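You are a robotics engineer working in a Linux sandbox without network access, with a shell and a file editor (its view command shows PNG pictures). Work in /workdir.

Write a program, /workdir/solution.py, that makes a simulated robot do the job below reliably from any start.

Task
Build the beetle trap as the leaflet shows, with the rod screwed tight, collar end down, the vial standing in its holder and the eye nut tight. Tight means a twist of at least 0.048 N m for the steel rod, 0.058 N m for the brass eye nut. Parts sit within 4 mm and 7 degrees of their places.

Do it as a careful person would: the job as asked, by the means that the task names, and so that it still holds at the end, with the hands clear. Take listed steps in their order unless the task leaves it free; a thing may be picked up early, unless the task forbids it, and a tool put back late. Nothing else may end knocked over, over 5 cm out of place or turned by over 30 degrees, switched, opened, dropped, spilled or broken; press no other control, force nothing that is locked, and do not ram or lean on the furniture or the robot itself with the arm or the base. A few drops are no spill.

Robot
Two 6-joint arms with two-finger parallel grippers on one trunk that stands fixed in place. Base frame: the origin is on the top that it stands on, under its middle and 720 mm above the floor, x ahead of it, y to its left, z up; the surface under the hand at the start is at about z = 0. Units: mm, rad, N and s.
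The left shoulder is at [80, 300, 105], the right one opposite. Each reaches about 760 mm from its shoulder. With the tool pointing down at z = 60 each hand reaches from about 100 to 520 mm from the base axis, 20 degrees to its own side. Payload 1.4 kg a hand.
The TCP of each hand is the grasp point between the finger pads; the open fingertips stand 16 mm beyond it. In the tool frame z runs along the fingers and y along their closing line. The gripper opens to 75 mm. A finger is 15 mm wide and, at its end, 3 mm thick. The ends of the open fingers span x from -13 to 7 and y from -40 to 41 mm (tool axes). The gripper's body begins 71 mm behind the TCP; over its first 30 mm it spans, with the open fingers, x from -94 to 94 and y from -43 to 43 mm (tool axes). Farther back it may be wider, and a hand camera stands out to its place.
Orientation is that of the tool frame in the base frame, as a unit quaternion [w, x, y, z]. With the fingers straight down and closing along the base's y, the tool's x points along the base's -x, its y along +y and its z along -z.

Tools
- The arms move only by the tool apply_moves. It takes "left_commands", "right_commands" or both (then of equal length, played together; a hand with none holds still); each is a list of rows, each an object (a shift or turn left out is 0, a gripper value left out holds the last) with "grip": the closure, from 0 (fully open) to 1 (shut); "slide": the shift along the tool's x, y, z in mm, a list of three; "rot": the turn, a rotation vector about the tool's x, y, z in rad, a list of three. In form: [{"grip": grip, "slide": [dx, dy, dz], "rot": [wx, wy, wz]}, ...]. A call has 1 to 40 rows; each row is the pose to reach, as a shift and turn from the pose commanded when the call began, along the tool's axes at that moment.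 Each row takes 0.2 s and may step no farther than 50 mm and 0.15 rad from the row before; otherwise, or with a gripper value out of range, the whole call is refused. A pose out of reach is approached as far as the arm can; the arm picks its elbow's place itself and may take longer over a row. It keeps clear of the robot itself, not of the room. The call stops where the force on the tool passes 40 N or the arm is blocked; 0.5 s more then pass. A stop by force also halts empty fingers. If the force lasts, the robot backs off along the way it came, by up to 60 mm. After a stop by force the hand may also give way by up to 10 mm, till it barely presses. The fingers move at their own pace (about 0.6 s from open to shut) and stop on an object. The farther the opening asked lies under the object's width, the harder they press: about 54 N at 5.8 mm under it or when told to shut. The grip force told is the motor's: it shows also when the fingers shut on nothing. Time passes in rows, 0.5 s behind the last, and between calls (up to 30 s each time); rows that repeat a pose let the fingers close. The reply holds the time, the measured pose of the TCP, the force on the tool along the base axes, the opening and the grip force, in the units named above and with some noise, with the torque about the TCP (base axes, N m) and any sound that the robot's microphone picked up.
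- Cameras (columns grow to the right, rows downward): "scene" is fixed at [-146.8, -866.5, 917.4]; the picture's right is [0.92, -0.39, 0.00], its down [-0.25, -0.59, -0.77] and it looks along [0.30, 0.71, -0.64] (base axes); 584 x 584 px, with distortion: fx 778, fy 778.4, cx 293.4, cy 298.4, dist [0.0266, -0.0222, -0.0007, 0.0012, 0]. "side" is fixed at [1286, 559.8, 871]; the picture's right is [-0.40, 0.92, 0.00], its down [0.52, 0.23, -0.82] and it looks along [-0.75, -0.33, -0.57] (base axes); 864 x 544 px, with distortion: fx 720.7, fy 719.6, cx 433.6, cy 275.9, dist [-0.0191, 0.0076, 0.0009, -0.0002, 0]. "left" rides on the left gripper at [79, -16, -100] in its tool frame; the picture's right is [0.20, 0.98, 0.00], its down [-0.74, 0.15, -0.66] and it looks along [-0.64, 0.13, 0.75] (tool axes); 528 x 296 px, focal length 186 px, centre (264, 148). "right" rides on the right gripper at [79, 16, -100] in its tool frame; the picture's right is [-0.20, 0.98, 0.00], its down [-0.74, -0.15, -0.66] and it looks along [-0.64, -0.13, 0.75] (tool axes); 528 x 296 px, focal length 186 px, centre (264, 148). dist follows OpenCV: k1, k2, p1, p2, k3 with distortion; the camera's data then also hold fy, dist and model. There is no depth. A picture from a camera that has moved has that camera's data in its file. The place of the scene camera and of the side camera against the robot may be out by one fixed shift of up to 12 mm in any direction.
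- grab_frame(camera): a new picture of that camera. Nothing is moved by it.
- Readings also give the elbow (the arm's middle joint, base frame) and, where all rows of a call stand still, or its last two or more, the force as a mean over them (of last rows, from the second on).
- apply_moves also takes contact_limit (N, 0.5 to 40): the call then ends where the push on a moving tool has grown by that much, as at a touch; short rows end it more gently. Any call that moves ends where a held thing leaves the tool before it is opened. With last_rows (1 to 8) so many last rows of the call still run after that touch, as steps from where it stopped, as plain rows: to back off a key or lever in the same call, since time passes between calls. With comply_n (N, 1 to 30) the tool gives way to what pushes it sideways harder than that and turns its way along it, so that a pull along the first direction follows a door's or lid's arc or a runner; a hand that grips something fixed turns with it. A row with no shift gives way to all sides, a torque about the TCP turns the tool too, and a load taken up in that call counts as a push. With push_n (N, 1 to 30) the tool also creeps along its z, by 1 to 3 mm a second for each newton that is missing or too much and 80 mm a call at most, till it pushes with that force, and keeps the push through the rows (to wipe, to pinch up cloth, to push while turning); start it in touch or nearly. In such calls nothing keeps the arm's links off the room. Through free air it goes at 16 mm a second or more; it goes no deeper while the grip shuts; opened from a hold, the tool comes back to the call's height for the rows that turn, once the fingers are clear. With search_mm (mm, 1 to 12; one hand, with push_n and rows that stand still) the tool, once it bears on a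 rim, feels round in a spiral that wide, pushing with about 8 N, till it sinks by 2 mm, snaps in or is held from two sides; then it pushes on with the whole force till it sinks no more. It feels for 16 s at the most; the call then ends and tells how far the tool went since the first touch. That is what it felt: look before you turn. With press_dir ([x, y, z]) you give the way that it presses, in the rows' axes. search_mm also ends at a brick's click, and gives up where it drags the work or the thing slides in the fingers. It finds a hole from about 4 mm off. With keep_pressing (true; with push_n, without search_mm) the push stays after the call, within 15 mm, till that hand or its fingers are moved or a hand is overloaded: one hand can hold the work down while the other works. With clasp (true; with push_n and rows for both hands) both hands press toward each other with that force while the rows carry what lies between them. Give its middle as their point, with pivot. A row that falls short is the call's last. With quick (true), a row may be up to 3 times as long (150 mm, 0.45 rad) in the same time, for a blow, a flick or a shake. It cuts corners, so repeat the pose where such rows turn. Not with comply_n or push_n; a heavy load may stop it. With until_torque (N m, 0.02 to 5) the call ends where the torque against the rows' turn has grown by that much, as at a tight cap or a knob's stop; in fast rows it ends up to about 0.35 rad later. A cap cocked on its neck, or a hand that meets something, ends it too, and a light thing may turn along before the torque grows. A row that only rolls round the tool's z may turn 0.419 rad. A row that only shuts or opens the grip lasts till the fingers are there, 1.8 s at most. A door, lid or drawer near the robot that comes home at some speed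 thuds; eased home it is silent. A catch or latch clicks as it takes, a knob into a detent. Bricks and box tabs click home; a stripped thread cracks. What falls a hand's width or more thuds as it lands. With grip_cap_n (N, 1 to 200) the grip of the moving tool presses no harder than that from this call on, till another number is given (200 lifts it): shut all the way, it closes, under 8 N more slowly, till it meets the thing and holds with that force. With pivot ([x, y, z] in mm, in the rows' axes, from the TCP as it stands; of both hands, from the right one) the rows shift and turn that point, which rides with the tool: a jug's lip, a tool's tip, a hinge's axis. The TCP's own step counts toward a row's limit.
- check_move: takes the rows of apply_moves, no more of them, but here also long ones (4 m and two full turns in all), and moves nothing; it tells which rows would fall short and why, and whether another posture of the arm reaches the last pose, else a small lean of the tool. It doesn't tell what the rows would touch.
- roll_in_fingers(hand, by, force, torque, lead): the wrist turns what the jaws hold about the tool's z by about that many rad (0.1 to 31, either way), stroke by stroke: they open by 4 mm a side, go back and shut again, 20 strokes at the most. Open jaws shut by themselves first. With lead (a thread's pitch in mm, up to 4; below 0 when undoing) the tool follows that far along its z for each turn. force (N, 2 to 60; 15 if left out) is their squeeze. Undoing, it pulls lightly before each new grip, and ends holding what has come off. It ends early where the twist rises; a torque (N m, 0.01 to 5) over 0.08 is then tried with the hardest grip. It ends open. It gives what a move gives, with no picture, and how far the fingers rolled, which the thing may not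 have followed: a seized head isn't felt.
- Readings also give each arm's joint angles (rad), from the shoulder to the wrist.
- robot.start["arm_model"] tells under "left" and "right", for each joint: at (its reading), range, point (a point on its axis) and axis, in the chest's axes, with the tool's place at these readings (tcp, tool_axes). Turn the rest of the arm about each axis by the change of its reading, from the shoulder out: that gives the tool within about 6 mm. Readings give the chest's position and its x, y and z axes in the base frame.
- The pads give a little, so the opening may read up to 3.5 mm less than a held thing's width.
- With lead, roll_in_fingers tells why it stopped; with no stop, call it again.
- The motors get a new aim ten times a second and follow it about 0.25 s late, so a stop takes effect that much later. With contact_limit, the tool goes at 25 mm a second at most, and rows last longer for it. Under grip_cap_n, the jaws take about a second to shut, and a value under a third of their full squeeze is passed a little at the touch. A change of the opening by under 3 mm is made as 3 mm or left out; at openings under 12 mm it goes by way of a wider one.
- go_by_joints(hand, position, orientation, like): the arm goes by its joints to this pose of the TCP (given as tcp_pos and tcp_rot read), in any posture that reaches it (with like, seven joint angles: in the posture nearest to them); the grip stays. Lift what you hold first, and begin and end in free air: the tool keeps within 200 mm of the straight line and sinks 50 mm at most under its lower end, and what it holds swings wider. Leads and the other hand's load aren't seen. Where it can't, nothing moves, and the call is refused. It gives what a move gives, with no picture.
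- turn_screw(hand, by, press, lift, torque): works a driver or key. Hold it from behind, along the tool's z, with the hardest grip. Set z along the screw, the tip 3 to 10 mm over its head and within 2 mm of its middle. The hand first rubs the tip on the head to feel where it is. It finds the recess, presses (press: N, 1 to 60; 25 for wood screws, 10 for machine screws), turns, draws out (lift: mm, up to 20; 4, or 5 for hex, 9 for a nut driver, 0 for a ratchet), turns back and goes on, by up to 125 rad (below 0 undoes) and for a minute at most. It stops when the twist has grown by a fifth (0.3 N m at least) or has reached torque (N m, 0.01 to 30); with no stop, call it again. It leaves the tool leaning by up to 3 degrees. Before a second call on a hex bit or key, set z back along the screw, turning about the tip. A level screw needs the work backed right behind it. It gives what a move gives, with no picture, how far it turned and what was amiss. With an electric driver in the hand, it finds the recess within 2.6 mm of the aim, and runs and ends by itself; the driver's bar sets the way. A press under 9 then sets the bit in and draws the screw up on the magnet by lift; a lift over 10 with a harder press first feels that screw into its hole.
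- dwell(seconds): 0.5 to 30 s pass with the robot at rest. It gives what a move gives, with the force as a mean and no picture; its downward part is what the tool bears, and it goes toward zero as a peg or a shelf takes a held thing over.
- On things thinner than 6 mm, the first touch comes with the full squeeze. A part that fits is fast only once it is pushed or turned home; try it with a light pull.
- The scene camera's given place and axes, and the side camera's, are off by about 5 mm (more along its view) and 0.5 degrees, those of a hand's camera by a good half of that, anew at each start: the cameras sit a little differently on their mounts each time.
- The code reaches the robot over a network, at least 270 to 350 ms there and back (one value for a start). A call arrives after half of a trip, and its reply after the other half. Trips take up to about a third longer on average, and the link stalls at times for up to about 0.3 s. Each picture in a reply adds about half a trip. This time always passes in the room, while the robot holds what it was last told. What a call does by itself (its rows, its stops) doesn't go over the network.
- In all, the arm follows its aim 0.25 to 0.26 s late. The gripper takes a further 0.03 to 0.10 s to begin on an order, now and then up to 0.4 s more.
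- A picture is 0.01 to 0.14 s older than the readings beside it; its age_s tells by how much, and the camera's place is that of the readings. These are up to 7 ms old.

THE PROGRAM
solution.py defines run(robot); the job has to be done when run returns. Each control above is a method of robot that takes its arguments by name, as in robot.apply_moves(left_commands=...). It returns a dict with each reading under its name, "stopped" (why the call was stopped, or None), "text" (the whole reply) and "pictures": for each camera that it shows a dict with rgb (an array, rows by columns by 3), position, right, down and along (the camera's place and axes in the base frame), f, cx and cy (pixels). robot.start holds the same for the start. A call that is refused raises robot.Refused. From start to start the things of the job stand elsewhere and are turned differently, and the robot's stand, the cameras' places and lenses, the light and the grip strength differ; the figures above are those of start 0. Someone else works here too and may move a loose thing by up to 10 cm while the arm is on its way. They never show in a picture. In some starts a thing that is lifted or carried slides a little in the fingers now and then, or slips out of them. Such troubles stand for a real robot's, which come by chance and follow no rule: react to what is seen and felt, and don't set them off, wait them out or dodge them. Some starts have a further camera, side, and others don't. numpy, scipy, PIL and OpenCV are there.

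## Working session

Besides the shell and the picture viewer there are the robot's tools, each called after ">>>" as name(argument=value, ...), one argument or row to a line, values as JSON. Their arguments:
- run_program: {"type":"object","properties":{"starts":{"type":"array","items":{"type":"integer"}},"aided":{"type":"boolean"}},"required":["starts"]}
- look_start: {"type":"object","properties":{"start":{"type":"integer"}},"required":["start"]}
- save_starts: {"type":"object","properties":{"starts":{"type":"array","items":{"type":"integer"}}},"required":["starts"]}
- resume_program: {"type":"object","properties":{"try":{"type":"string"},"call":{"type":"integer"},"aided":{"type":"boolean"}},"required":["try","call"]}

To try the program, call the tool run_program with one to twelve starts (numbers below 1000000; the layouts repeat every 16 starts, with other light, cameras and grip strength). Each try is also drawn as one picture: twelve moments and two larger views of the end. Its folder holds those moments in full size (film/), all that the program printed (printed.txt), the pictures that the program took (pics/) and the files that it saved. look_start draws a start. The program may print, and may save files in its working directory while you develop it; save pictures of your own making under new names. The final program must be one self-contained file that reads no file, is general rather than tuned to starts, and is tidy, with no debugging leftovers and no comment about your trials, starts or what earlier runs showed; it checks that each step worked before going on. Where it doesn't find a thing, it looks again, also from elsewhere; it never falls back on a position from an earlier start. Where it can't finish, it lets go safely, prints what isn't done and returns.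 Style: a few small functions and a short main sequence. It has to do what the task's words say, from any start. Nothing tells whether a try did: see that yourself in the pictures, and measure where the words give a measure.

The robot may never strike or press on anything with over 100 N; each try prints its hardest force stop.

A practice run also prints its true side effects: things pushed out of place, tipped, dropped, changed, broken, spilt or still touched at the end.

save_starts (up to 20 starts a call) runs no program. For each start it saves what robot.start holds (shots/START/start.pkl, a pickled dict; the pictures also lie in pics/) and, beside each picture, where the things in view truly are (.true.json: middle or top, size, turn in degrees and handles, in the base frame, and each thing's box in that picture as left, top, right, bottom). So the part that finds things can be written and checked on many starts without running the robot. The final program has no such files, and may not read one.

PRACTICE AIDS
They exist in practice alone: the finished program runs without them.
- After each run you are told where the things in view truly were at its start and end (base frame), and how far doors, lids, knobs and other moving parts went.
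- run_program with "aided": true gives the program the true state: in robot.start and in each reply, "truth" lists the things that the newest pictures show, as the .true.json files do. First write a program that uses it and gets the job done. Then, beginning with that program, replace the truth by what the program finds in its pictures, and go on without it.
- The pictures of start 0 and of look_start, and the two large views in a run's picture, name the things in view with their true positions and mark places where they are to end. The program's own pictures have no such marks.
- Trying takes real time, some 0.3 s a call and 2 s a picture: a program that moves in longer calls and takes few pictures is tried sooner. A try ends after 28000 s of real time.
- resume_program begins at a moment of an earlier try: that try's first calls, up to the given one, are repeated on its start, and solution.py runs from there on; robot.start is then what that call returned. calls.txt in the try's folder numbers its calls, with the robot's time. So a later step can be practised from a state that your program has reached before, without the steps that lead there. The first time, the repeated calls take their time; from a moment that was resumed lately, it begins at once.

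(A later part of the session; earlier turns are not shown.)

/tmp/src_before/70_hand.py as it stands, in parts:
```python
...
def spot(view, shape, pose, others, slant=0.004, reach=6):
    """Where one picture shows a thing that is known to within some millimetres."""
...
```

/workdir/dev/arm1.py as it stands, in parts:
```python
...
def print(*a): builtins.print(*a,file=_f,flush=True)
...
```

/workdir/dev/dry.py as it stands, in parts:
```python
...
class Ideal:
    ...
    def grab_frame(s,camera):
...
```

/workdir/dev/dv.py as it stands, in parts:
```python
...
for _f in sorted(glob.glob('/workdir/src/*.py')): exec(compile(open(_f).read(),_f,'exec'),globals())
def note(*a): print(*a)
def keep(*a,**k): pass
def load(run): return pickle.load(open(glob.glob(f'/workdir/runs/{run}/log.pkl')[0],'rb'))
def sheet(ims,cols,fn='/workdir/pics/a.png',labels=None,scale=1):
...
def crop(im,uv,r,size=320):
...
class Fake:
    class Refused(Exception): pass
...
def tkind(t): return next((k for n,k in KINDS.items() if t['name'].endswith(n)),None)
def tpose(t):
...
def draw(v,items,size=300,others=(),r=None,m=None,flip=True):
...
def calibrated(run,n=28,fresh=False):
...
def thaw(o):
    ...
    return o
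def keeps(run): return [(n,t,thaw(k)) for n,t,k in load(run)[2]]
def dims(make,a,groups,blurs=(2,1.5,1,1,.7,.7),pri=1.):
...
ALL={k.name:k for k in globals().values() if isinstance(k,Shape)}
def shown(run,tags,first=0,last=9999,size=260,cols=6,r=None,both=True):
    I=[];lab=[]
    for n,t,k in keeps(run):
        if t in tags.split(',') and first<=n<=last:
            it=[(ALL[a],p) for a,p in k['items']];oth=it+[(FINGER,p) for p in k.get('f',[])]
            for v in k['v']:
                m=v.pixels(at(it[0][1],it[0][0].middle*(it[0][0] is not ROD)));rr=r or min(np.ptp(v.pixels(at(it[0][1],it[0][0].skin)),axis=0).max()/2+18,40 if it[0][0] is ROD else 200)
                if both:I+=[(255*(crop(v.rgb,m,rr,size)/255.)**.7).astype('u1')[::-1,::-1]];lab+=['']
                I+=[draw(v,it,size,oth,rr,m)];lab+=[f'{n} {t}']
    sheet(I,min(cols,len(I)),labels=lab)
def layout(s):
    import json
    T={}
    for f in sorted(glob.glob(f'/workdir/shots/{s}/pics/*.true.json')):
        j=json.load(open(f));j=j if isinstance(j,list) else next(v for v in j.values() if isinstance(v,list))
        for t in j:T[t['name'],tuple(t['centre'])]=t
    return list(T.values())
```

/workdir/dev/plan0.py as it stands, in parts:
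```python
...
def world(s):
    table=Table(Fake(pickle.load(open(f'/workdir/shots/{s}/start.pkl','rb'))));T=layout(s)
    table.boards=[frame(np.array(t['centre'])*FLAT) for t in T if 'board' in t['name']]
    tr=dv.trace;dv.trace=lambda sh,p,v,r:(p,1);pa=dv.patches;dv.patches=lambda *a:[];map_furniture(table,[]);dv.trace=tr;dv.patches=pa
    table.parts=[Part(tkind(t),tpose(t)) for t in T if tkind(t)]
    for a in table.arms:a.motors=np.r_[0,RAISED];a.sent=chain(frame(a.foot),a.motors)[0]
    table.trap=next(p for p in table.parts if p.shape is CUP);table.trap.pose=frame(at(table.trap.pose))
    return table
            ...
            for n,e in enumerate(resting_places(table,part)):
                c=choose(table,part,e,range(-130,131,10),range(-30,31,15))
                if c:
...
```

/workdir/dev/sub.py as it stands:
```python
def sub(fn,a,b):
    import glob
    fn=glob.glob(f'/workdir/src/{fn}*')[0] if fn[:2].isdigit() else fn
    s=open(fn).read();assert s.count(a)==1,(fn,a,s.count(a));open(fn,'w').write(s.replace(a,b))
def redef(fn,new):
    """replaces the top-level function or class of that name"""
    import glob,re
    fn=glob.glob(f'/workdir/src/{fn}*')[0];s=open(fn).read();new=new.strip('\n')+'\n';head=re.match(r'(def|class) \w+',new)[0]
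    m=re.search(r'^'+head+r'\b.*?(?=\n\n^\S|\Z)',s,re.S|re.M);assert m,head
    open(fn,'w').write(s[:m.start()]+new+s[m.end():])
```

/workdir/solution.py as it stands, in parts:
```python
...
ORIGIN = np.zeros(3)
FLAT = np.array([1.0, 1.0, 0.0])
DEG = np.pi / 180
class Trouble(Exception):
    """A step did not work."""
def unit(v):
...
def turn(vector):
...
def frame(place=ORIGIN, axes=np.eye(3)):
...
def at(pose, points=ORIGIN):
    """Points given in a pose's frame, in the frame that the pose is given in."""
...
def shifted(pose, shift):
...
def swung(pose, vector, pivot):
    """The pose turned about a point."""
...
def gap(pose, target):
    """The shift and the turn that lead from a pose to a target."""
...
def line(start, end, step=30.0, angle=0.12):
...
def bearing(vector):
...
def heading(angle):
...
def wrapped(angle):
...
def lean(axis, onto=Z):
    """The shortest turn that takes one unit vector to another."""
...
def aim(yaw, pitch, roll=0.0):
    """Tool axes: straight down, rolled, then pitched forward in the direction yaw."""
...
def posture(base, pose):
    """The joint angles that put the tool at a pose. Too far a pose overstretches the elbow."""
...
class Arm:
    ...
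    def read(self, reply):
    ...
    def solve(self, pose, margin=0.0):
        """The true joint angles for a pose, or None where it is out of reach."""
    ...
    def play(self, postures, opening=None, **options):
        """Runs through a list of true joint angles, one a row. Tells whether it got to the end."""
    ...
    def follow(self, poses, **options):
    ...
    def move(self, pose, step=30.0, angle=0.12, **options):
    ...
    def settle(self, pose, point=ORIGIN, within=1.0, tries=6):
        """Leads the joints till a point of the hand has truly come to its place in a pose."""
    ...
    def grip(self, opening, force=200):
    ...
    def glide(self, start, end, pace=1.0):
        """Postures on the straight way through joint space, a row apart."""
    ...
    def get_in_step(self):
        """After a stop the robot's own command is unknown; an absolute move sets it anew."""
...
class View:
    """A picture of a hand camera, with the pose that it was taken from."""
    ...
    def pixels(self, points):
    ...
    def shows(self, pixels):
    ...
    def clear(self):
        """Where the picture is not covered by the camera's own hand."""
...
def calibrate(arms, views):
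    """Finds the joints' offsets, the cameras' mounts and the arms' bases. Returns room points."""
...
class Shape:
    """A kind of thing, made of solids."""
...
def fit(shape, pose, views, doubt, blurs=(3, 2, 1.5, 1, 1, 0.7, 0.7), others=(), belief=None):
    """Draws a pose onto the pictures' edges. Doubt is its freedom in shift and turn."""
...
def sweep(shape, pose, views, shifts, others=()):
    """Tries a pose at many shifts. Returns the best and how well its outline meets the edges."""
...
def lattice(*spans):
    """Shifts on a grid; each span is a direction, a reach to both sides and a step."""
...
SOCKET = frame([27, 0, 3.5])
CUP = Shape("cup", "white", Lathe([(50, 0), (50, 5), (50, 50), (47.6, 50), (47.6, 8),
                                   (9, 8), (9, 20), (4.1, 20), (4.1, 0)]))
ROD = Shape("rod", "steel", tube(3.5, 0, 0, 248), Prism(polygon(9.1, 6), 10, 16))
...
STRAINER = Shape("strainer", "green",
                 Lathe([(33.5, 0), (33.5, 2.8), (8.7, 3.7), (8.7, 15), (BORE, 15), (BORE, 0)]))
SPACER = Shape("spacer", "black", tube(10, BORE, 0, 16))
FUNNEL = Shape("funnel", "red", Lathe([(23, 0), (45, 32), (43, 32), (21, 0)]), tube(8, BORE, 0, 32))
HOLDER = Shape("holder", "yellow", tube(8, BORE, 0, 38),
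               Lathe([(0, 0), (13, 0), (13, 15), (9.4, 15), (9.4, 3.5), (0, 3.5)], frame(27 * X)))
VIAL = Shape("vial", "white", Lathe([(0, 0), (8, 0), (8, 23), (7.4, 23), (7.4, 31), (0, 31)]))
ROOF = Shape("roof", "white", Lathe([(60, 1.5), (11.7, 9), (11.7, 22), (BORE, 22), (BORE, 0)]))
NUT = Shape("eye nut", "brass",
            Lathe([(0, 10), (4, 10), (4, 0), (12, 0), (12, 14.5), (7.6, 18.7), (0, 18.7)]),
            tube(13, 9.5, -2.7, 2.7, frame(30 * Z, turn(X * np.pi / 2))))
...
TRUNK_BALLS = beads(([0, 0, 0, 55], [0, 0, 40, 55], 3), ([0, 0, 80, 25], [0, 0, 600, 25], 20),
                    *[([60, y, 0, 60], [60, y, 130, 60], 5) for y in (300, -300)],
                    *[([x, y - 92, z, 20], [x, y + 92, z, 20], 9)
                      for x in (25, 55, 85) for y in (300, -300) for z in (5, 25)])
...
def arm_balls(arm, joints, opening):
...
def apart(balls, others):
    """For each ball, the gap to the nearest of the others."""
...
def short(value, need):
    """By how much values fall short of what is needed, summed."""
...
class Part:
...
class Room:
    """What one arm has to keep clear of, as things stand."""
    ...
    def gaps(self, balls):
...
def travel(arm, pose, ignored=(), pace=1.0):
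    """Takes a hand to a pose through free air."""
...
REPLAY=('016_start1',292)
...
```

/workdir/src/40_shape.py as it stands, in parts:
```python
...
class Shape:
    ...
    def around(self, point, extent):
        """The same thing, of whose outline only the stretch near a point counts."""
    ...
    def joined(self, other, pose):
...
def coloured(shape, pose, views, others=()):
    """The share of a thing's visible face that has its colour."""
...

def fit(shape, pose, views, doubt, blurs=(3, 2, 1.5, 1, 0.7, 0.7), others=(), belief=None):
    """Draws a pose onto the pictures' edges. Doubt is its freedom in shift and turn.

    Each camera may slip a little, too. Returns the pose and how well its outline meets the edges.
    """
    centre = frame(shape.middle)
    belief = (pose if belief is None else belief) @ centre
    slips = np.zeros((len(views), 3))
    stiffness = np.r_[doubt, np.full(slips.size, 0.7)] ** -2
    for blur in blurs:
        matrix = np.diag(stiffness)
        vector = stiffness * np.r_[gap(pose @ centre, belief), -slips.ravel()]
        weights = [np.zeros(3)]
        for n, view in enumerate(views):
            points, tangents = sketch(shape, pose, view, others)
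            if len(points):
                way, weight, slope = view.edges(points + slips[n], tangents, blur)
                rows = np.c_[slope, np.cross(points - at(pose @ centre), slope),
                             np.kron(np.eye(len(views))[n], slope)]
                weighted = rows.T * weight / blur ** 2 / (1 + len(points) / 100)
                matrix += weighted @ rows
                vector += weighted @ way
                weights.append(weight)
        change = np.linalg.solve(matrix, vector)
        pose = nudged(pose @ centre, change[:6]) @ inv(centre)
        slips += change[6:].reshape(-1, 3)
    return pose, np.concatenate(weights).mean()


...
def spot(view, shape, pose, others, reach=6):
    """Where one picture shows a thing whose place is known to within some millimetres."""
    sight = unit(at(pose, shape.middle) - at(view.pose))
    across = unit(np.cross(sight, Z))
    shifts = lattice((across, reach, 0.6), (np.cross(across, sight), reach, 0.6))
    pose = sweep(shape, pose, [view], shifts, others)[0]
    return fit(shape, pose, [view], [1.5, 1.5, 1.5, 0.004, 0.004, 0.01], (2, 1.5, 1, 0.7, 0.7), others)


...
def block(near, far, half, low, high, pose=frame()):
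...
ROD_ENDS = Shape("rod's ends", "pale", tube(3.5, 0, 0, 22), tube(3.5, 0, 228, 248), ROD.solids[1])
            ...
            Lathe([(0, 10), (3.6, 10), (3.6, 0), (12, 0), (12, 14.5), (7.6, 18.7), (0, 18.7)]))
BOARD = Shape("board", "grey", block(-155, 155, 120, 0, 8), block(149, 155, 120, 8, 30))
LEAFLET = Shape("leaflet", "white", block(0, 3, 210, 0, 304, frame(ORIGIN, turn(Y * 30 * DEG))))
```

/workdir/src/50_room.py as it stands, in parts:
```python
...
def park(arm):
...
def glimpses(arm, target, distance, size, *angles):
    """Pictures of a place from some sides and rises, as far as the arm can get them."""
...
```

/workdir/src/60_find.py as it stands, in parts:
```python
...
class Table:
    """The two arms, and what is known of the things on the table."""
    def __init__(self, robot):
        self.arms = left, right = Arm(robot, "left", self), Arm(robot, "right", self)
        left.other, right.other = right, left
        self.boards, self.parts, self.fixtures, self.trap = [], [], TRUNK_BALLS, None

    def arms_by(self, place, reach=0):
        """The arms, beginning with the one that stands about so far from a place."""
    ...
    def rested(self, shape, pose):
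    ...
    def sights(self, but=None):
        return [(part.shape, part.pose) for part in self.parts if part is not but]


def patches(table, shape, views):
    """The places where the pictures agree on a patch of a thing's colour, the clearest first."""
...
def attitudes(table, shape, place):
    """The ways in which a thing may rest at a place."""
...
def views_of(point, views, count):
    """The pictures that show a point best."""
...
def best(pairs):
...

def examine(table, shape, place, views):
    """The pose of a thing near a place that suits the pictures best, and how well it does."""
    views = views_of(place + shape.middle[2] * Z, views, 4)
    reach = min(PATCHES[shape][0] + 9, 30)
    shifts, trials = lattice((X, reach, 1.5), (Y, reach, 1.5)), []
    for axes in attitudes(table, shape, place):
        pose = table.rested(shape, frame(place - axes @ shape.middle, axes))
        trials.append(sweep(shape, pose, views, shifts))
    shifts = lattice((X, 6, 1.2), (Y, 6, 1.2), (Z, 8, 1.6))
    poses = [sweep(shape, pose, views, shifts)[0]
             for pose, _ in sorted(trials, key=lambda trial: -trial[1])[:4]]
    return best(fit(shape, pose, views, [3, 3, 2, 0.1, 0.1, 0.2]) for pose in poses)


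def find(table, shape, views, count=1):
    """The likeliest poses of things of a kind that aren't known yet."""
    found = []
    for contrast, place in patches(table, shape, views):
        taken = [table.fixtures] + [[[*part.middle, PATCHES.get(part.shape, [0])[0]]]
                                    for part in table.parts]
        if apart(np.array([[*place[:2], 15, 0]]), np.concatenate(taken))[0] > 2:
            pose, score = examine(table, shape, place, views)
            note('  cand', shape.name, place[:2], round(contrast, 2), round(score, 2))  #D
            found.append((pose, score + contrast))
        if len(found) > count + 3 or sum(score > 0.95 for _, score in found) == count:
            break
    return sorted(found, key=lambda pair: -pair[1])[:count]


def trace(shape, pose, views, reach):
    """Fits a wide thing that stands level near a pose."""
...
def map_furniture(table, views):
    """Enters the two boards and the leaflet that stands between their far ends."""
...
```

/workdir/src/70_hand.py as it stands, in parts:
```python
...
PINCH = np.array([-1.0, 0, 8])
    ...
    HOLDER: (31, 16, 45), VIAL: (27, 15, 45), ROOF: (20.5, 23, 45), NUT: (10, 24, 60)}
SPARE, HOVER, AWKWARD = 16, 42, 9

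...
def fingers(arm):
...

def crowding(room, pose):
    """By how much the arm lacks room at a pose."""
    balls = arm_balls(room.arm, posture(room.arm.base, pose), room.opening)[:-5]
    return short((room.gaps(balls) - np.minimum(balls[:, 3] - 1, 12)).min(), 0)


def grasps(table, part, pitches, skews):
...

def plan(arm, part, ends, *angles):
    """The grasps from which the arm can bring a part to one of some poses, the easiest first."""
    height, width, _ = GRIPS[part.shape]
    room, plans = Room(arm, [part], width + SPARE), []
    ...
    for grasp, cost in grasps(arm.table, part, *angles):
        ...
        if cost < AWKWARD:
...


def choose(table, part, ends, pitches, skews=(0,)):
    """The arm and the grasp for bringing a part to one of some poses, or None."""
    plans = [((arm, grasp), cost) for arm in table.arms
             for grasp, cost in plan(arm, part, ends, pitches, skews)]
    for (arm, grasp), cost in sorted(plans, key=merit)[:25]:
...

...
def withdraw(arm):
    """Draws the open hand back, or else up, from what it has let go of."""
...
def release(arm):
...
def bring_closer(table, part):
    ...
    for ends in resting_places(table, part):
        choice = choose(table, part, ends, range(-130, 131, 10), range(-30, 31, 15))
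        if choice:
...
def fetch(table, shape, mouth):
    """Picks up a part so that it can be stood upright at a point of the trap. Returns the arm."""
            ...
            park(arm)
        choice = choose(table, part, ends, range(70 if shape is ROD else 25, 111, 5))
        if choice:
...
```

```bash
cd /workdir && ./py - <<'E'
from sub import *
redef('70','''
def crowding(room, pose):
    """How much the arm lacks room at a pose; 10 is a touch."""
    balls = arm_balls(room.arm, posture(room.arm.base, pose), room.opening)[:-5]
    return 10 * short((room.gaps(balls) / np.clip(balls[:, 3] - 1, 2, 12)).min(), 1)
''')
sub('70','SPARE, HOVER, AWKWARD = 16, 42, 9','SPARE, HOVER = 16, 42')
sub('70','def plan(arm, part, ends, *angles):','def plan(arm, part, ends, limit, *angles):')
sub('70','def choose(table, part, ends, pitches,','def choose(table, part, ends, limit, pitches,')
sub('70','in plan(arm, part, ends, pitches,','in plan(arm, part, ends, limit, pitches,')
s=open('src/70_hand.py').read().replace('AWKWARD','limit');open('src/70_hand.py','w').write(s)
sub('70','ends, range(-130, 131, 10)','ends, 12, range(-150, 151, 10)')
sub('70','ends, range(70 if','ends, 6.5, range(70 if')
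s=open('dev/plan0.py').read().replace('ends, range(70','ends, 6.5, range(70').replace('e,range(-130,131,10)','e,12,range(-150,151,10)').replace("    for a in table.arms:a.motors","    for p in table.parts:\n        if p.shape is SPACER:p.pose=right_way(table,p.pose)\n    for a in table.arms:a.motors");open('dev/plan0.py','w').write(s)
redef('60','''
def examine(table, shape, place, views, others):
    """The pose of a thing near a place that suits the pictures best, and how well it does."""
    views = views_of(place + shape.middle[2] * Z, views, 4)
    reach = min(PATCHES[shape][0] + 9, 30)
    shifts, trials = lattice((X, reach, 1.5), (Y, reach, 1.5)), []
    for axes in attitudes(table, shape, place):
        pose = table.rested(shape, frame(place - axes @ shape.middle, axes))
        trials += [sweep(shape, shifted(pose, rise * Z), views, shifts) for rise in (-1.2, 1.2)]
    shifts, fits = lattice((X, 6, 1.2), (Y, 6, 1.2), (Z, 8, 1.6)), []
    for pose, _ in sorted(trials, key=merit)[-6:]:
        pose = sweep(shape, pose, views, shifts, others)[0]
        pose, score = fit(shape, pose, views, [3, 3, 2, 0.1, 0.1, 0.2], others)
        fits.append((pose, score + min(coloured(shape, pose, views, others), 0.6) / 2))
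        examine.last = getattr(examine, 'last', {}); examine.last[fits[-1][1]] = np.array([score, coloured(shape, pose, views, others)])  #D
    pose, score = best(fits)
    return right_way(table, pose) if shape is SPACER else pose, score
''')
sub('60','''def examine(''','''def right_way(table, pose):
    """A spacer's ends are alike: its top is the one that points up, or away from the nearer arm."""
    outward = unit(at(pose) - table.arms_by(at(pose))[0].foot) + Z
    flipped = swung(pose, pose[:3, 0] * np.pi, at(pose, SPACER.middle))
    return pose if pose[:3, 2] @ outward > 0 else flipped


def examine(''')
sub('60','''        return [(part.shape, part.pose) for part in self.parts if part is not but]
''','''        """What may stand in the way of a look."""
        return ([(part.shape, part.pose) for part in self.parts if part is not but]
                + [(RAIL, board) for board in self.boards])
''')
sub('40','''BOARD = Shape("board", "grey", block(-155, 155, 120, 0, 8), block(149, 155, 120, 8, 30))''','''RAIL = Shape("rail", "grey", block(149, 155, 120, 8, 30))
BOARD = Shape("board", "grey", block(-155, 155, 120, 0, 8), *RAIL.solids)''')
sub('40','def fit(shape, pose, views, doubt, blurs=(3, 2, 1.5, 1, 0.7, 0.7), others=(), belief=None):','def fit(shape, pose, views, doubt, others=(), blurs=(3, 2, 1.5, 1, 0.7, 0.7)):')
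sub('40','belief = (pose if belief is None else belief) @ centre','belief = pose @ centre')
sub('40','0.01], (2, 1.5, 1, 0.7, 0.7), others)','0.01], others, (2, 1.5, 1, 0.7, 0.7))')
redef('60','''
def find(table, shape, views, count=1):
    """The likeliest poses of things of a kind that aren't known yet."""
    taken, found = [table.fixtures], []
    taken += [[[*part.middle[:2], 15, part.shape.middle[0] - part.shape.skin[:, 0].min()]]
              for part in table.parts]
    for _, place in patches(table, shape, views):
        if apart(np.array([[*place[:2], 15, 0]]), np.concatenate(taken))[0] > 2:
            pose, score = examine(table, shape, place, views, table.sights())
            note('  cand', shape.name, place[:2], round(_, 2), examine.last[score], 'off', off(shape, pose))  #D
            if all(norm(at(pose, shape.middle) - at(other, shape.middle)) > 18 for other, _ in found):
                found.append((pose, score))
        if len(found) > count + 3 or sum(score > SURE for _, score in found) == count:
            break
    return [pose for pose, score in sorted(found, key=merit)[:-count - 1:-1] if score > LIKELY]
''')
redef('60','''
def find_rod(views, near, reach, yaws):
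    """The lying rod: first its line, then where its ends are and which has the collar."""
    views, trials = views_of(near, views, 8), []
    for yaw in yaws:
        pose = frame(near * FLAT + 15 * Z, aim(yaw, 90 * DEG)) @ frame(-ROD.middle)
        shifts = lattice((pose[:3, 2], reach, 50), (pose[:3, 1], reach, 1.2), (Z, 12, 3))
        trials.append(sweep(ROD, pose, views, shifts))
    pose, score = fit(ROD, best(trials)[0], views, [2, 2, 2, 0.03, 0.03, 0.03])
    shifts = lattice((pose[:3, 2], reach + 20, 1))
    pose = best(sweep(ROD_ENDS, swung(pose, Z * flip, at(pose, ROD.middle))
                      @ frame(ORIGIN, turn(Z * spin * DEG)), views, shifts)
                for flip in (0, np.pi) for spin in (0, 15, 30, 45))[0]
    pose, ends = fit(ROD_ENDS, pose, views, np.r_[1.5, 1.5, 1, 0.005 + 0.2 * pose[:3, 2] ** 2])
    return pose, score + ends
''')
sub('60','''LYING = ''','''LIKELY, SURE = 0.6, 0.8
LYING = ''')
E
cat > src/65_look.py <<'E'
# ---------------------------------------------------------------- looking round

SURVEY = [  # the left hand's bearing, reach, height, yaw, pitch, roll and opening
    (0, 270, 150, 0, 10, 0, 75), (0, 270, 150, 0, 10, -65, 75), (0, 240, 150, 0, 10, -118, 0),
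    (-10, 350, 140, -10, 15, -45, 0), (-10, 350, 140, -10, 15, 50, 0),
    (-40, 280, 150, -40, 10, 115, 0), (-45, 280, 150, -45, 10, 60, 0),
    (-60, 230, 150, -60, 10, 0, 0), (-55, 240, 150, -55, 10, -70, 75),
    (-40, 400, 110, -40, 32, 0, 75), (-45, 360, 270, -45, 42, 0, 75),
    (-40, 380, 240, -85, 60, 0, 40), (-25, 400, 230, 10, 60, 0, 40), (0, 280, 230, 0, 32, 0, 75)]
KIT = {FUNNEL: 3, ROOF: 1, STRAINER: 1, CUP: 1, HOLDER: 1, SPACER: 3, VIAL: 1, NUT: 1}
STATIONS = lattice((X, 200, 200), (Y, 600, 200)) + 330 * X


def tour(arm):
    """Pictures of the table from poses that move every joint."""
    for azimuth, reach, height, yaw, pitch, roll, opening in SURVEY:
        azimuth, yaw, roll = np.array([azimuth, yaw, roll]) * arm.side * DEG
        pose = frame(arm.foot + reach * heading(azimuth) + height * Z, aim(yaw, pitch * DEG, roll))
        arm.get_in_step()
        arm.play(arm.glide(arm.wanted, posture(arm.base, pose)), opening)
        yield arm.look()


def survey(table):
    """Calibrates the arms and enters what stands on the table."""
    views = [view for arm in table.arms[::-1] for view in tour(arm)]
    calibrate(table.arms, views)
    map_furniture(table, views)
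    for shape, count in KIT.items():
        table.parts += [Part(shape, pose) for pose in find(table, shape, views, count)]
    near = at(max(table.boards, key=lambda board: board[1, 3]), -60 * Y)
    table.parts.append(Part(ROD, find_rod(views, near, 100, np.arange(-12, 13, 2) * DEG)[0]))
    note('SURVEYED', *[(p.shape.name, off(p.shape, p.pose)) for p in table.parts])  #D
    table.trap = locate(table, CUP)


def close_ups(table, target, size, *angles):
    """Pictures of a ball round a point, by the nearer arm that gets them."""
    for arm in table.arms_by(target, 350):
        park(arm.other)
        views = glimpses(arm, target, 100 + 1.4 * size, size, *angles)
        if views:
            return views
    return []


def inspect(table, part):
    """Measures a part's pose from close by. Tells whether it is there."""
    shape, middle = part.shape, part.middle
    size = min(norm(shape.skin - shape.middle, axis=1).max(), 70)
    views = close_ups(table, middle, size, (-0.5, 0.8), (0.5, 0.95))
    if shape is ROD:
        pose, score = find_rod(views, middle, 12, bearing(part.pose[:, 2]) + np.arange(-4, 5) * DEG)
    else:
        pose, score = examine(table, shape, middle * FLAT, views, table.sights(part))
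    note('inspect', shape.name, [v.arm.name for v in views], round(score, 2), getattr(examine, 'last', {}).get(score), 'off', off(shape, pose)); keep('inspect', v=views, items=[(shape, pose)])  #D
    if score > SURE:
        part.pose = pose
    return score > SURE


def candidates(table, shape):
    """Parts that may be of a kind: the one on record, then what a look round the table shows."""
    known = [part for part in table.parts if part.shape is shape][:1]
    near = known[0].middle * FLAT if known else STATIONS.mean(0)
    yield from known
    for place in [near, *sorted(STATIONS, key=lambda station: norm(station - near))]:
        views = close_ups(table, place, 80, (-0.4, 0.9), (0.4, 1.0))
        note('searching', shape.name, place, len(views)); keep('search', v=views)  #D
        if views and shape is ROD:
            pose, score = find_rod(views, place, 110, np.arange(0, 180, 2) * DEG)
            poses = [pose] if score > LIKELY else []
        else:
            poses = find(table, shape, views, 2) if views else []
        for pose in poses:
            table.parts.insert(0, Part(shape, pose))
            yield table.parts[0]


def locate(table, shape):
    """A part of a kind, just seen from close by."""
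    for part in candidates(table, shape):
        if inspect(table, part):
            return part
        table.parts.remove(part)
    raise Trouble(f"the {shape.name} is nowhere to be seen")
E
cat > src/80_build.py <<'E'
# ---------------------------------------------------------------- putting together

BOSS, ROD_FOOT, ROD_END = 20 * Z, 9.3 * Z, 257.3 * Z
SOCKET_DEPTH, THREAD_DEPTH, THREAD_PITCH = 11.5, 7, 1.25
HALF_STROKE = 48 * DEG


def upright(hold, place, yaw):
    """The hand's pose that stands a held part upright at a place, the fingers heading along yaw."""
    return frame(place, turn(Z * (yaw + np.pi / 2 - bearing(hold[1])))) @ inv(hold)


def anchor(trap, views, point, extent, others=(), reach=7):
    """Moves the trap to where the pictures show it round a point, and them to agree with that."""
    detail, place = trap.shape.around(point, extent), at(trap.pose, point)
    seen = [spot(view, detail, trap.pose, others, reach) for view in views]
    ways = [at(pose, point) - place for pose, _ in seen]
    sights = [unit(place - at(view.pose)) for view in views]
    across = [np.eye(3) - np.outer(sight, sight) for sight in sights]
    shift = np.linalg.solve(sum(across) + 0.03 * np.eye(3), sum(map(np.dot, across, ways)))
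    trap.pose = shifted(trap.pose, shift)
    for view, flatten, way in zip(views, across, ways):
        view.shift(flatten @ (shift - way))
    note('  anchor', shift, 'scores', np.array([s for _, s in seen]), 'rest', np.array([norm(a @ (shift - w)) for a, w in zip(across, ways)]), 'off', off(CUP, trap.pose)); keep('anchor', v=views, items=[(detail, trap.pose)], others=others)  #D
    if not views or min(score for _, score in seen) < 0.2:
        raise Trouble("the trap is not where it was")


def gauge(arm, views, mouth, extent):
    """Measures how the held part stands to the trap. Tells by how much its foot was misjudged."""
    trap, shape, held = arm.table.trap, arm.load.shape, arm.pose @ arm.hold
    anchor(trap, views, mouth, extent, [(shape, held), *fingers(arm)])
    others = [(trap.shape, trap.pose), *fingers(arm)]
    x, y, z = arm.pose[:3, :3].T
    shifts = lattice((x, 8, 0.8), (y, 3.2, 0.8), (z, 8, 0.8))
    spins = range(0, 60, 15) if shape is ROD else [0]
    tilts = np.arange(-3, 4) * (1 if shape is ROD else 5) * DEG
    trials = [sweep(shape, swung(held, y * tilt, at(arm.pose, PINCH))
                    @ frame(ORIGIN, turn(Z * spin * DEG)), views, shifts, others)
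              for tilt in tilts for spin in spins]
    slant = 0.015 if shape is ROD else 0.05
    pose, score = best(fit(shape, pose, views, [2, 2, 2, slant, slant, 0.15], others)
                       for pose, _ in sorted(trials, key=merit)[-3:])
    note('  gauge', shape.name, round(score, 2), gap(held, pose) / [1, 1, 1, DEG, DEG, DEG], 'off', off(shape, pose)); keep('gauge', v=views, items=[(shape, pose), others[0]], others=others[1:])  #D
    arm.hold = inv(arm.pose) @ pose
    return norm(at(pose) - at(held)) + 30 * norm(pose[:3, 2] - held[:3, 2])


def watch(arm, mouth, yaw, first):
    """Two pictures, from two sides, of the gap between a held part and the trap."""
    target = at(arm.table.trap.pose, mouth)
    if arm.load.shape is ROD:
        return glimpses(arm.other, target + 10 * Z, 130, 22, (-0.7, 0.7), (0.7, 0.7))
    if not first:
        return [arm.look(), arm.other.look()]
    side = wrapped(yaw + arm.side * 70 * DEG - bearing(target - arm.other.foot))
    return glimpses(arm.other, target, 130, 30, (side, 0.1)) + [arm.look()]


def insert(arm, yaw, mouth, extent, depth):
    """Lines the held part up over a point of the trap and lowers it in by a depth."""
    def over(height):
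        return upright(arm.hold, at(arm.table.trap.pose, mouth + height * Z), yaw)

    def sunk():
        note('  sunk', at(arm.pose @ arm.hold) - at(arm.table.trap.pose, mouth), arm.force)  #D
        return (at(arm.table.trap.pose, mouth) - at(arm.pose @ arm.hold))[2] > 0.6 * depth

    travel(arm, over(55 if arm.load.shape is ROD else 20))
    for attempt in range(5):
        for look, height in enumerate((12, 5, 5, 5)[min(attempt, 1):]):
            arm.settle(over(height), at(arm.hold), 1.5)
            views = watch(arm, mouth, yaw, attempt + look == 0)
            if len(views) < 2:
                raise Trouble("the other hand gets no view of the work")
            if gauge(arm, views, mouth, extent) < 2 and height < 12:
                break
        arm.settle(over(2.5), at(arm.hold), 0.6, 10)
        arm.move(over(-depth), 1.5)
        for push in (0, 1, 2, 3):
            if push:
                arm.follow([over(-depth)], push)
            if sunk():
                return
        arm.follow([over(-depth), over(0), over(6)])
    raise Trouble(f"the {arm.load.shape.name} doesn't go on")


def lower(arm, yaw, seat):
    """Takes a threaded part down the rod to its seat, or as far as the hand can go along."""
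    trap = arm.table.trap
    room, poses = Room(arm), [upright(arm.hold, at(arm.pose @ arm.hold), yaw)]
    start = at(inv(trap.pose) @ arm.pose @ arm.hold)[2] - seat[2]
    for height in np.arange(0, start, 4)[::-1]:
        pose = upright(arm.hold, at(trap.pose, seat + height * Z), yaw)
        joints = arm.solve(pose, 0.02)
        if joints is None:
            break
        balls = arm_balls(arm, joints, arm.opening)[:-5]
        if room.gaps(balls[balls[:, 3] > 15]).min() < 6:
            break
        poses.append(pose)
    arm.follow(poses[1:] or poses)
    note('lowered', at(inv(trap.pose) @ arm.pose @ arm.hold) - seat, arm.force)  #D


def standing(table, part, seat):
    """Looks at a part that has been put on. Tells how far above its seat it stands."""
    trap, shape = table.trap, part.shape
    rise = 0.8 if seat[2] < 50 else 0.5
    views = close_ups(table, at(trap.pose, seat + 12 * Z), 40, (0, rise))
    local = frame(seat, turn(Z * bearing(part.pose[:, 0])))
    anchor(trap, views, seat, 75, [(shape, trap.pose @ local)], 9)
    others, spins = [(trap.shape, trap.pose)], range(-60, 61, 6) if shape is HOLDER else [0]
    pose = best(sweep(shape, trap.pose @ local @ frame(ORIGIN, turn(Z * spin * DEG)), views,
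                      lattice((Z, 12, 0.6), (X, 1, 1), (Y, 1, 1)) + 6 * Z, others) for spin in spins)[0]
    part.pose, score = fit(shape, pose, views, [0.5, 0.5, 2, 0.02, 0.02, 0.1], others)
    note('standing', shape.name, at(inv(trap.pose) @ part.pose) - seat, np.array([score, coloured(shape, part.pose, views, others)]), 'off', off(shape, part.pose), off(shape, frame(at(trap.pose) * FLAT) @ local)); keep('standing', v=views, items=[(shape, part.pose), others[0]])  #D
    if coloured(shape, part.pose, views, others) < 0.25:
        raise Trouble(f"the {shape.name} is not to be seen in its place")
    return at(inv(trap.pose) @ part.pose)[2] - seat[2]


def absorb(table, part, seat):
    """From now on the part counts as a piece of the trap."""
    local = frame(seat, turn(Z * bearing(part.pose[:, 0])))
    table.parts.remove(part)
    table.trap.shape = table.trap.shape.joined(part.shape, local)
    table.seats[part.shape] = local


def finish(arm, seat):
    part = arm.load
    release(arm)
    part.pose = shifted(arm.pose @ arm.hold, at(arm.table.trap.pose, seat) - at(arm.pose @ arm.hold))
    if abs(standing(arm.table, part, seat)) > 4:
        print(f"The {part.shape.name} may not be quite down in its place.")
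    absorb(arm.table, part, seat)


def stack(table, shape, level):
    arm, yaw = fetch(table, shape, ROD_END)
    insert(arm, yaw, ROD_END, 42, 14)
    lower(arm, yaw, level * Z)
    finish(arm, level * Z)


def stand_vial(table):
    seat = at(table.seats[HOLDER] @ SOCKET)
    arm, yaw = fetch(table, VIAL, seat + SOCKET_DEPTH * Z)
    insert(arm, yaw, seat + SOCKET_DEPTH * Z, 24, SOCKET_DEPTH)
    finish(arm, seat)


def set_rod(table):
    """Stands the rod in the cup's boss, collar end down, and starts its thread."""
    arm, yaw = fetch(table, ROD, BOSS)
    insert(arm, yaw + 0.3, BOSS, 60, THREAD_DEPTH)
    foot = at(arm.pose @ arm.hold)
    arm.follow([upright(arm.hold, foot, yaw + angle) for angle in np.arange(0.3, -0.7, -0.1)])
    absorb(table, arm.load, ROD_FOOT)
    release(arm)


def set_nut(table, level):
    arm, yaw = fetch(table, NUT, ROD_END)
    insert(arm, yaw, ROD_END, 42, THREAD_DEPTH)
    arm.follow([upright(arm.hold, at(arm.pose @ arm.hold), yaw)])
    absorb(table, arm.load, level * Z)
    release(arm)


def stroke(arm, poses, width, force, push):
    """The open hand turns back round the trap's axis, grips, turns forward and opens."""
    arm.follow(line(arm.goal, poses[-1])[:-1] + poses[::-1])
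    arm.settle(poses[0], within=1.5, tries=2)
    arm.grip(0, force)
    held = abs(arm.opening - width) < 4
    if held:
        arm.follow(poses[:1], push / 2)
        arm.follow(poses, push)
        note('  stroke', arm.opening, arm.reply[arm.name + '_wrist_torque'][2], arm.force, at(arm.pose) - at(poses[-1]))  #D
        arm.follow(poses[-1:])
    arm.grip(width + SPARE)
    if not held:
        raise Trouble("the fingers missed their hold")


def tighten(table, height, width, force):
    """Screws the rod or the nut home, stroke by stroke."""
    arm, trap = table.builder, table.trap
    ahead = bearing(at(trap.pose) - arm.foot)
    poses = [frame(at(trap.pose, height * Z), aim(ahead + angle, 72 * DEG)) @ frame(-4 * Z)
             for angle in np.linspace(HALF_STROKE, -HALF_STROKE, 14)]
    poses = [pose for pose in poses if arm.solve(pose, 0.04) is not None]
    park(arm.other)
    arm.grip(width + SPARE)
    travel(arm, poses[-1] @ frame(-55 * Z))
    for n in range(16):
        stroke(arm, poses, width, force, 3)
        spy(table)  #D
    withdraw(arm)
E
cat > src/90_main.py <<'E'
# ---------------------------------------------------------------- the job

STEPS = [("stand the rod in the cup", set_rod), ("screw the rod tight", tighten, 125, 7, 200),
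         ("put on the strainer", stack, STRAINER, 25.3),
         ("put on the first spacer", stack, SPACER, 40.5),
         ("put on the first funnel", stack, FUNNEL, 56.5),
         ("put on the second spacer", stack, SPACER, 88.5),
         ("put on the second funnel", stack, FUNNEL, 104.5),
         ("put on the third spacer", stack, SPACER, 136.5),
         ("put on the third funnel", stack, FUNNEL, 152.5),
         ("put on the holder", stack, HOLDER, 184.5), ("stand the vial in the holder", stand_vial),
         ("put on the roof", stack, ROOF, 222.5), ("put on the eye nut", set_nut, 244.5),
         ("screw the eye nut tight", tighten, 257, 24, 22)]


def run(robot):
    table, todo = Table(robot), list(STEPS)
    table, todo = restore(robot, table, todo)  #D
    if not table.trap:  #D
        survey(table)
    while todo:
        name, step, *arguments = todo[0]
        checkpoint(table, todo)  #D
        step(table, *arguments)
        todo.pop(0)
    for arm in table.arms:
        park(arm)
E
./py - <<'E'
from sub import *
sub('60','''        self.boards, self.parts, self.fixtures, self.trap = [], [], TRUNK_BALLS, None
''','''        self.boards, self.parts, self.fixtures = [], [], TRUNK_BALLS
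        self.trap, self.seats = None, {}
''')
E
cp dev/hook.py dev/hook_old.py
cat > dev/hook.py <<'E'


# ---- development wrapper
import pickle as _pk, time as _tm, traceback as _tb, io as _io
np.set_printoptions(precision=2, suppress=True, linewidth=200)
_out = open('out.txt', 'w') if __name__ not in ('offline', 'dv') else None
_LOG, _KEEP, _TRUTH = [], [], {}
_NAMED = {k: v for k, v in list(globals().items()) if isinstance(v, Shape)}
_CLASSES = {c.__name__: c for c in (Shape, Lathe, Torus, Prism, Part, Table, Arm, View)}
def note(*a): print(f'[{len(_LOG)}]', *a, file=_out, flush=True)
class _P(_pk.Pickler):
    def persistent_id(s, o):
        if isinstance(o, Shape): return next((k for k, v in _NAMED.items() if v is o), None)
        if isinstance(o, type) and o in _CLASSES.values(): return o.__name__
        if isinstance(o, _Proxy): return 'robot'
def _dumps(o): f = _io.BytesIO(); _P(f).dump(o); return f.getvalue()
def _loads(b, robot=None):
    class U(_pk.Unpickler):
        def persistent_load(s, k): return robot if k == 'robot' else {**_NAMED, **_CLASSES}[k]
    return U(_io.BytesIO(b)).load()
def _slim(v):
    w = View.__new__(View); w.__dict__.update({k: x for k, x in v.__dict__.items() if k in ('rgb', 'pose', 'tool', 'joints', 'opening', 'side', 'focal', 'centre')}); return w
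def keep(tag, **k):
    if 'v' in k: k['v'] = [_slim(v) for v in k['v']]
    _KEEP.append((len(_LOG), tag, _dumps(dict(k, truth=dict(_TRUTH)))))
def _learn(d):
    T = d.get('truth') or []
    for n in {t['name'] for t in T}: _TRUTH[n] = [t for t in T if t['name'] == n]
def truth(name): return [t for n, T in _TRUTH.items() if n.endswith(name) for t in T]
def tshow(name): return [(t['centre'], t.get('yaw'), t.get('tilt')) for t in truth(name)]
def off(shape, pose):
    m = at(pose, shape.middle); T = truth(shape.name)
    if not T: return '-'
    t = min(T, key=lambda t: norm(m - t['centre']))
    return ','.join(f'{x:.1f}' for x in m - t['centre']) + f' t{norm(lean(pose[:3, 2])) / DEG:.0f}/{t["tilt"]}'
def spy(table):
    if _TRUTH and SPY:
        table.arms[0].robot.grab_frame(camera='scene'); note('   spy', *[tshow(k) for k in ('cup', 'rod', 'nut')])
def _save(robot): _pk.dump((robot.start, _LOG, _KEEP), open('log.pkl', 'wb'))
def checkpoint(table, todo):
    note('=====', len(STEPS) - len(todo), todo[0][0], 't', table.arms[0].reply['t'], 'cpu', round(_tm.process_time()))
    _KEEP.append((len(_LOG), 'checkpoint', _dumps(dict(table=table, left=len(todo)))))
    if len(STEPS) - len(todo) == STOP: raise SystemError('stop')
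def restore(robot, table, todo):
    for n, tag, b in robot._keeps[::-1]:
        if tag == 'checkpoint' and n <= len(robot._old):
            c = _loads(b, robot); _LOG.extend(robot._old[:n])
            for _, _, d in _LOG: _learn(d)
            return c['table'], todo[-c['left']:]
    return table, todo
class _Proxy:
    def __init__(s, r):
        s._r = r; s.start = r.start; s.Refused = r.Refused; s._old = s._keeps = []
        if REPLAY:
            s.start, s._old, s._keeps = _pk.load(open(f'/workdir/runs/{REPLAY[0]}/log.pkl', 'rb')); s._old = s._old[:REPLAY[1]]
        _learn(s.start)
    def _call(s, n, k):
        if len(_LOG) >= len(s._old): return getattr(s._r, n)(**k)
        m, _, d = s._old[len(_LOG)]
        assert m == n, ('replay differs', len(_LOG), m, n)
        if 'refused' in d: raise s.Refused(d['refused'])
        return d
    def __getattr__(s, n):
        def f(**k):
            try: d = s._call(n, k)
            except s.Refused as e:
                _LOG.append((n, k, {'refused': str(e)})); note('REFUSED', n, e); raise
            _LOG.append((n, k, d)); _learn(d)
            ex = {a: b for a, b in d.items() if b and not a.startswith(('left_', 'right_', 'chest', 'left joints', 'right joints')) and a not in ('text', 't', 'truth', 'pictures', 'taken') and 'mean' not in a}
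            if ex and n != 'check_move': note('  reply', n, d.get('t'), ex)
            return d
        return f
_run = run
def run(robot):
    t0 = _tm.time(); c0 = _tm.process_time()
    robot = _Proxy(robot)
    try: _run(robot)
    except SystemError: pass
    except Exception: note(_tb.format_exc()); raise
    finally:
        note('real', round(_tm.time() - t0), 'cpu', round(_tm.process_time() - c0)); _save(robot)
E
cat > mk <<'E'
#!/bin/bash
# [STOP=n] [SPY=1] mk [experiment.py] [try call]
cd /workdir
{ for f in src/*.py; do cat $f; echo; echo; done; [ -n "$1" ] && [ "$1" != - ] && cat dev/$1; echo; if [ -n "$2" ]; then echo "REPLAY=('$2',$3)"; else echo REPLAY=None; fi; echo "STOP=${STOP:-99};SPY=${SPY:-0}"; cat dev/hook.py; } > solution.py
python3 -m py_compile solution.py
E
./py - <<'E'
from sub import *
sub('dev/dv.py','''def note(*a): print(*a)
def keep(*a,**k): pass
''','''REPLAY=None;STOP=99;SPY=0
exec(compile(open('/workdir/dev/hook.py').read(),'/workdir/dev/hook.py','exec'),globals())
learn=_learn;loads=_loads;TRUTH=_TRUTH
def note(*a): print(*a)
def keep(*a,**k): pass
''')
s=open('dev/dv.py').read()
s=s.replace("def keeps(run): return [(n,t,thaw(k)) for n,t,k in load(run)[2]]","def keeps(run,tags=None,first=0,last=99999): return [(n,t,loads(k) if isinstance(k,bytes) else thaw(k)) for n,t,k in load(run)[2] if (tags is None or t in tags.split(',')) and first<=n<=last]")
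i=s.index('def shown');j=s.index('def layout')
s=s[:i]+'''def shown(run,tags,first=0,last=9999,size=240,cols=6,r=None,both=False,only=None):
    I=[];lab=[]
    for n,t,k in keeps(run,tags,first,last):
        it=k['items'];oth=it+list(k.get('others',[]))
        if only and n not in only: continue
        for v in k['v']:
            sh,p=it[0];rod=sh is ROD and t=='gauge'
            m=v.pixels(at(p,sh.middle*(not rod)));rr=r or (45 if rod or sh.extent<999 else min(np.ptp(v.pixels(at(p,sh.skin)),axis=0).max()/2+22,200))
            if both:I+=[(255*(crop(v.rgb,m,rr,size)/255.)**.7).astype('u1')[::-1,::-1]];lab+=['']
            I+=[draw(v,it,size,oth,rr,m)];lab+=[f'{n} {t}']
    sheet(I,min(cols,len(I)),labels=lab)
'''+s[j:]
open('dev/dv.py','w').write(s)
E
cat > dev/find0.py <<'E'
import dv
from dv import *
C=[]
dv.note=lambda *a:C.append(a)
for s in map(int,sys.argv[1:]):
    arms,V,P=calibrated(f'007_start{s}');t0=time.time();TRUTH.clear();T={}
    for v in V:
        for t in v.truth:T[t['name'],tuple(t['centre'])]=t
    learn({'truth':list(T.values())});table=Table(arms[0].robot);map_furniture(table,V);C.clear()
    for k,n in KIT.items(): table.parts+=[Part(k,p) for p in find(table,k,V,n)]
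    p,sc=find_rod(V,at(max(table.boards,key=lambda b:b[1,3]))-Y*60,100,np.arange(-12,13,2)*DEG)
    out=[]
    for c in C:
        e=norm([float(x) for x in c[6].split()[0].split(',')]);a,b=map(float,c[6].split('t')[1].split('/'));sc2=c[4][0]+min(c[4][1],.6)/2
        if (e<15 and (e>4 or abs(a-b)>6 or sc2<.85)) or (e>=15 and sc2>.6): out.append(f'{c[1]} {c[3]} {c[4]} {c[6]}')
    print('START',s,len(table.parts),'rod',round(sc,2),off(ROD,p),p[0,2]>0,round(time.time()-t0),*out,sep=' | ')
E
(./py dev/find0.py 0 1 2 3 4 5 > /tmp/p0 2>&1 & ./py dev/find0.py 6 7 8 9 10 11 > /tmp/p1 2>&1; wait); cat /tmp/p0 /tmp/p1
```

```text
START | 0 | 12 | rod | 1.26 | 1.0,-0.1,0.5 t90/90 | True | 30 | eye nut 0.24 [0.53 0.43] 6.3,-7.5,-2.3 t107/107
START | 1 | 12 | rod | 1.29 | 1.2,0.4,-0.9 t90/90 | True | 22
START | 2 | 12 | rod | 1.46 | 1.2,-1.3,-0.8 t90/90 | True | 23 | funnel 0.53 [0.68 0.9 ] -2.5,-3.4,2.5 t1/0
START | 3 | 12 | rod | 1.18 | 0.9,0.6,-1.5 t90/90 | True | 27 | cup 0.38 [0.48 0.89] 2.0,1.7,-0.5 t1/0 | spacer 0.31 [0.56 0.55] 221.1,-5.9,7.8 t91/0
START | 4 | 11 | rod | 1.07 | 1.2,-2.1,-1.5 t90/90 | True | 27 | funnel 0.51 [0.52 0.94] 1.0,-2.4,1.7 t1/0 | cup 0.37 [0.5  0.92] 0.5,-1.7,-0.2 t1/0 | holder 0.42 [0.5  0.66] 1.4,-1.4,-2.3 t3/0 | eye nut 0.52 [0.52 0.63] 0.3,-0.9,-2.9 t108/107
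START | 5 | 12 | rod | 1.13 | 1.8,0.9,-0.0 t90/90 | True | 24 | cup 0.31 [0.54 0.89] 0.5,1.0,0.6 t0/0 | holder 0.34 [0.52 0.48] -1.8,-1.1,1.0 t2/0
START | 6 | 12 | rod | 0.96 | 1.7,1.2,-1.0 t90/90 | True | 26 | funnel 0.54 [0.44 0.91] 0.2,1.2,-0.1 t2/0 | funnel 0.49 [0.49 0.96] 1.2,2.1,0.9 t2/0 | funnel 0.48 [0.5  0.97] 0.3,-0.1,2.7 t0/0 | cup 0.4 [0.48 0.92] 1.0,0.2,0.5 t0/0 | eye nut 0.46 [0.55 0.52] -0.6,1.0,1.0 t108/107
START | 7 | 12 | rod | 1.04 | 2.6,0.2,-1.5 t90/90 | True | 25 | funnel 0.53 [0.48 0.94] 0.4,-0.8,1.0 t2/0 | funnel 0.51 [0.54 0.97] 2.8,-0.1,-1.1 t1/0 | funnel 0.49 [0.52 0.98] 0.8,-0.3,1.1 t1/0 | cup 0.4 [0.51 0.92] 1.8,-1.0,-0.5 t1/0 | spacer 0.43 [0.73 0.82] 3.2,-1.8,-2.4 t3/0 | spacer 0.42 [0.66 0.66] 2.4,-2.1,-2.6 t2/0 | eye nut 0.51 [0.6  0.73] 4.7,-1.2,-2.7 t107/107
START | 8 | 12 | rod | 1.3 | 1.5,0.5,-0.1 t90/90 | True | 22
START | 9 | 11 | rod | 1.37 | 1.8,1.7,-0.7 t91/90 | True | 24 | strainer 0.48 [0.82 0.93] 0.4,4.9,3.0 t1/0 | holder 0.18 [0.64 0.33] 2.5,1.7,4.1 t1/0 | spacer 0.34 [0.69 0.21] 4.7,0.8,-2.4 t1/0 | spacer 0.32 [0.6  0.71] -69.0,116.2,12.7 t92/0
START | 10 | 12 | rod | 0.98 | 0.7,0.3,-0.1 t90/90 | True | 27 | funnel 0.51 [0.45 0.93] -1.0,-0.4,1.7 t2/0 | funnel 0.48 [0.47 0.96] -0.5,-0.4,2.4 t3/0 | funnel 0.47 [0.53 0.9 ] -0.9,2.0,0.1 t0/0 | cup 0.31 [0.46 0.88] 0.6,0.5,0.9 t0/0 | spacer 0.38 [0.57 0.39] 0.4,-0.0,1.1 t1/0 | spacer 0.25 [0.53 0.89] 284.6,-102.1,11.5 t21/0
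START | 11 | 12 | rod | 1.21 | 1.9,0.7,-1.7 t90/90 | True | 22
```

```bash
cd /workdir && ./py - <<'E'
import dv
from dv import *
I=[];lab=[]
dv.note=lambda *a:0
for s,k in((3,SPACER),(9,SPACER),(10,SPACER),(4,VIAL),(9,ROOF)):
    arms,V,P=calibrated(f'007_start{s}');T={}
    for v in V:
        for t in v.truth:T[t['name'],tuple(t['centre'])]=t
    TRUTH.clear();learn({'truth':list(T.values())});table=Table(arms[0].robot);map_furniture(table,V)
    table.parts=[Part(tkind(t),tpose(t)) for t in T.values() if tkind(t) in (CUP,FUNNEL,STRAINER)]
    if k is SPACER: ps=[p for p in find(table,k,V,5) if min(norm(at(p,k.middle)-t['centre']) for t in truth('spacer'))>4.5]
    else:
        ps=[tpose(truth(k.name)[0])];print(k.name,at(ps[0]),[(round(c,2),p[:2].tolist()) for c,p in patches(table,k,V)[:12]]);p,sc=examine(table,k,at(ps[0])*FLAT,V,table.sights());print(sc,examine.last[sc],off(k,p))
    for p in ps:
        for v in views_of(at(p),V,2): I.append(draw(v,[(k,p)],240,r=45 if k is not ROOF else 90));lab.append(f'{s} {at(p).round()}')
sheet(I,6,labels=lab)
E
```

```text
vial [ 296.  -201.     8.5] [(np.float64(0.3), [510.0, 381.0]), (np.float64(0.29), [510.0, 348.0]), (np.float64(0.28), [510.0, 360.0]), (np.float64(0.27), [510.0, 459.0]), (np.float64(0.26), [468.0, -3.0]), (np.float64(0.26), [510.0, 420.0]), (np.float64(0.26), [510.0, 408.0]), (np.float64(0.26), [510.0, 438.0]), (np.float64(0.26), [474.0, 546.0]), (np.float64(0.25), [507.0, -243.0]), (np.float64(0.25), [456.0, 513.0]), (np.float64(0.25), [330.0, 459.0])]
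0.9420037474947518 [0.64 0.63] 0.3,-1.0,-1.2 t1/0
roof [ 430. -385.    8.] [(np.float64(0.39), [429.0, 93.0]), (np.float64(0.36), [282.0, -471.0]), (np.float64(0.35), [429.0, -435.0]), (np.float64(0.34), [0.0, 0.0]), (np.float64(0.25), [564.0, -201.0]), (np.float64(0.24), [627.0, -12.0]), (np.float64(0.2), [237.0, 48.0]), (np.float64(0.17), [687.0, -396.0]), (np.float64(0.1), [315.0, -183.0])]
1.1567345107997289 [0.86 0.89] 1.5,2.2,1.3 t1/0
```

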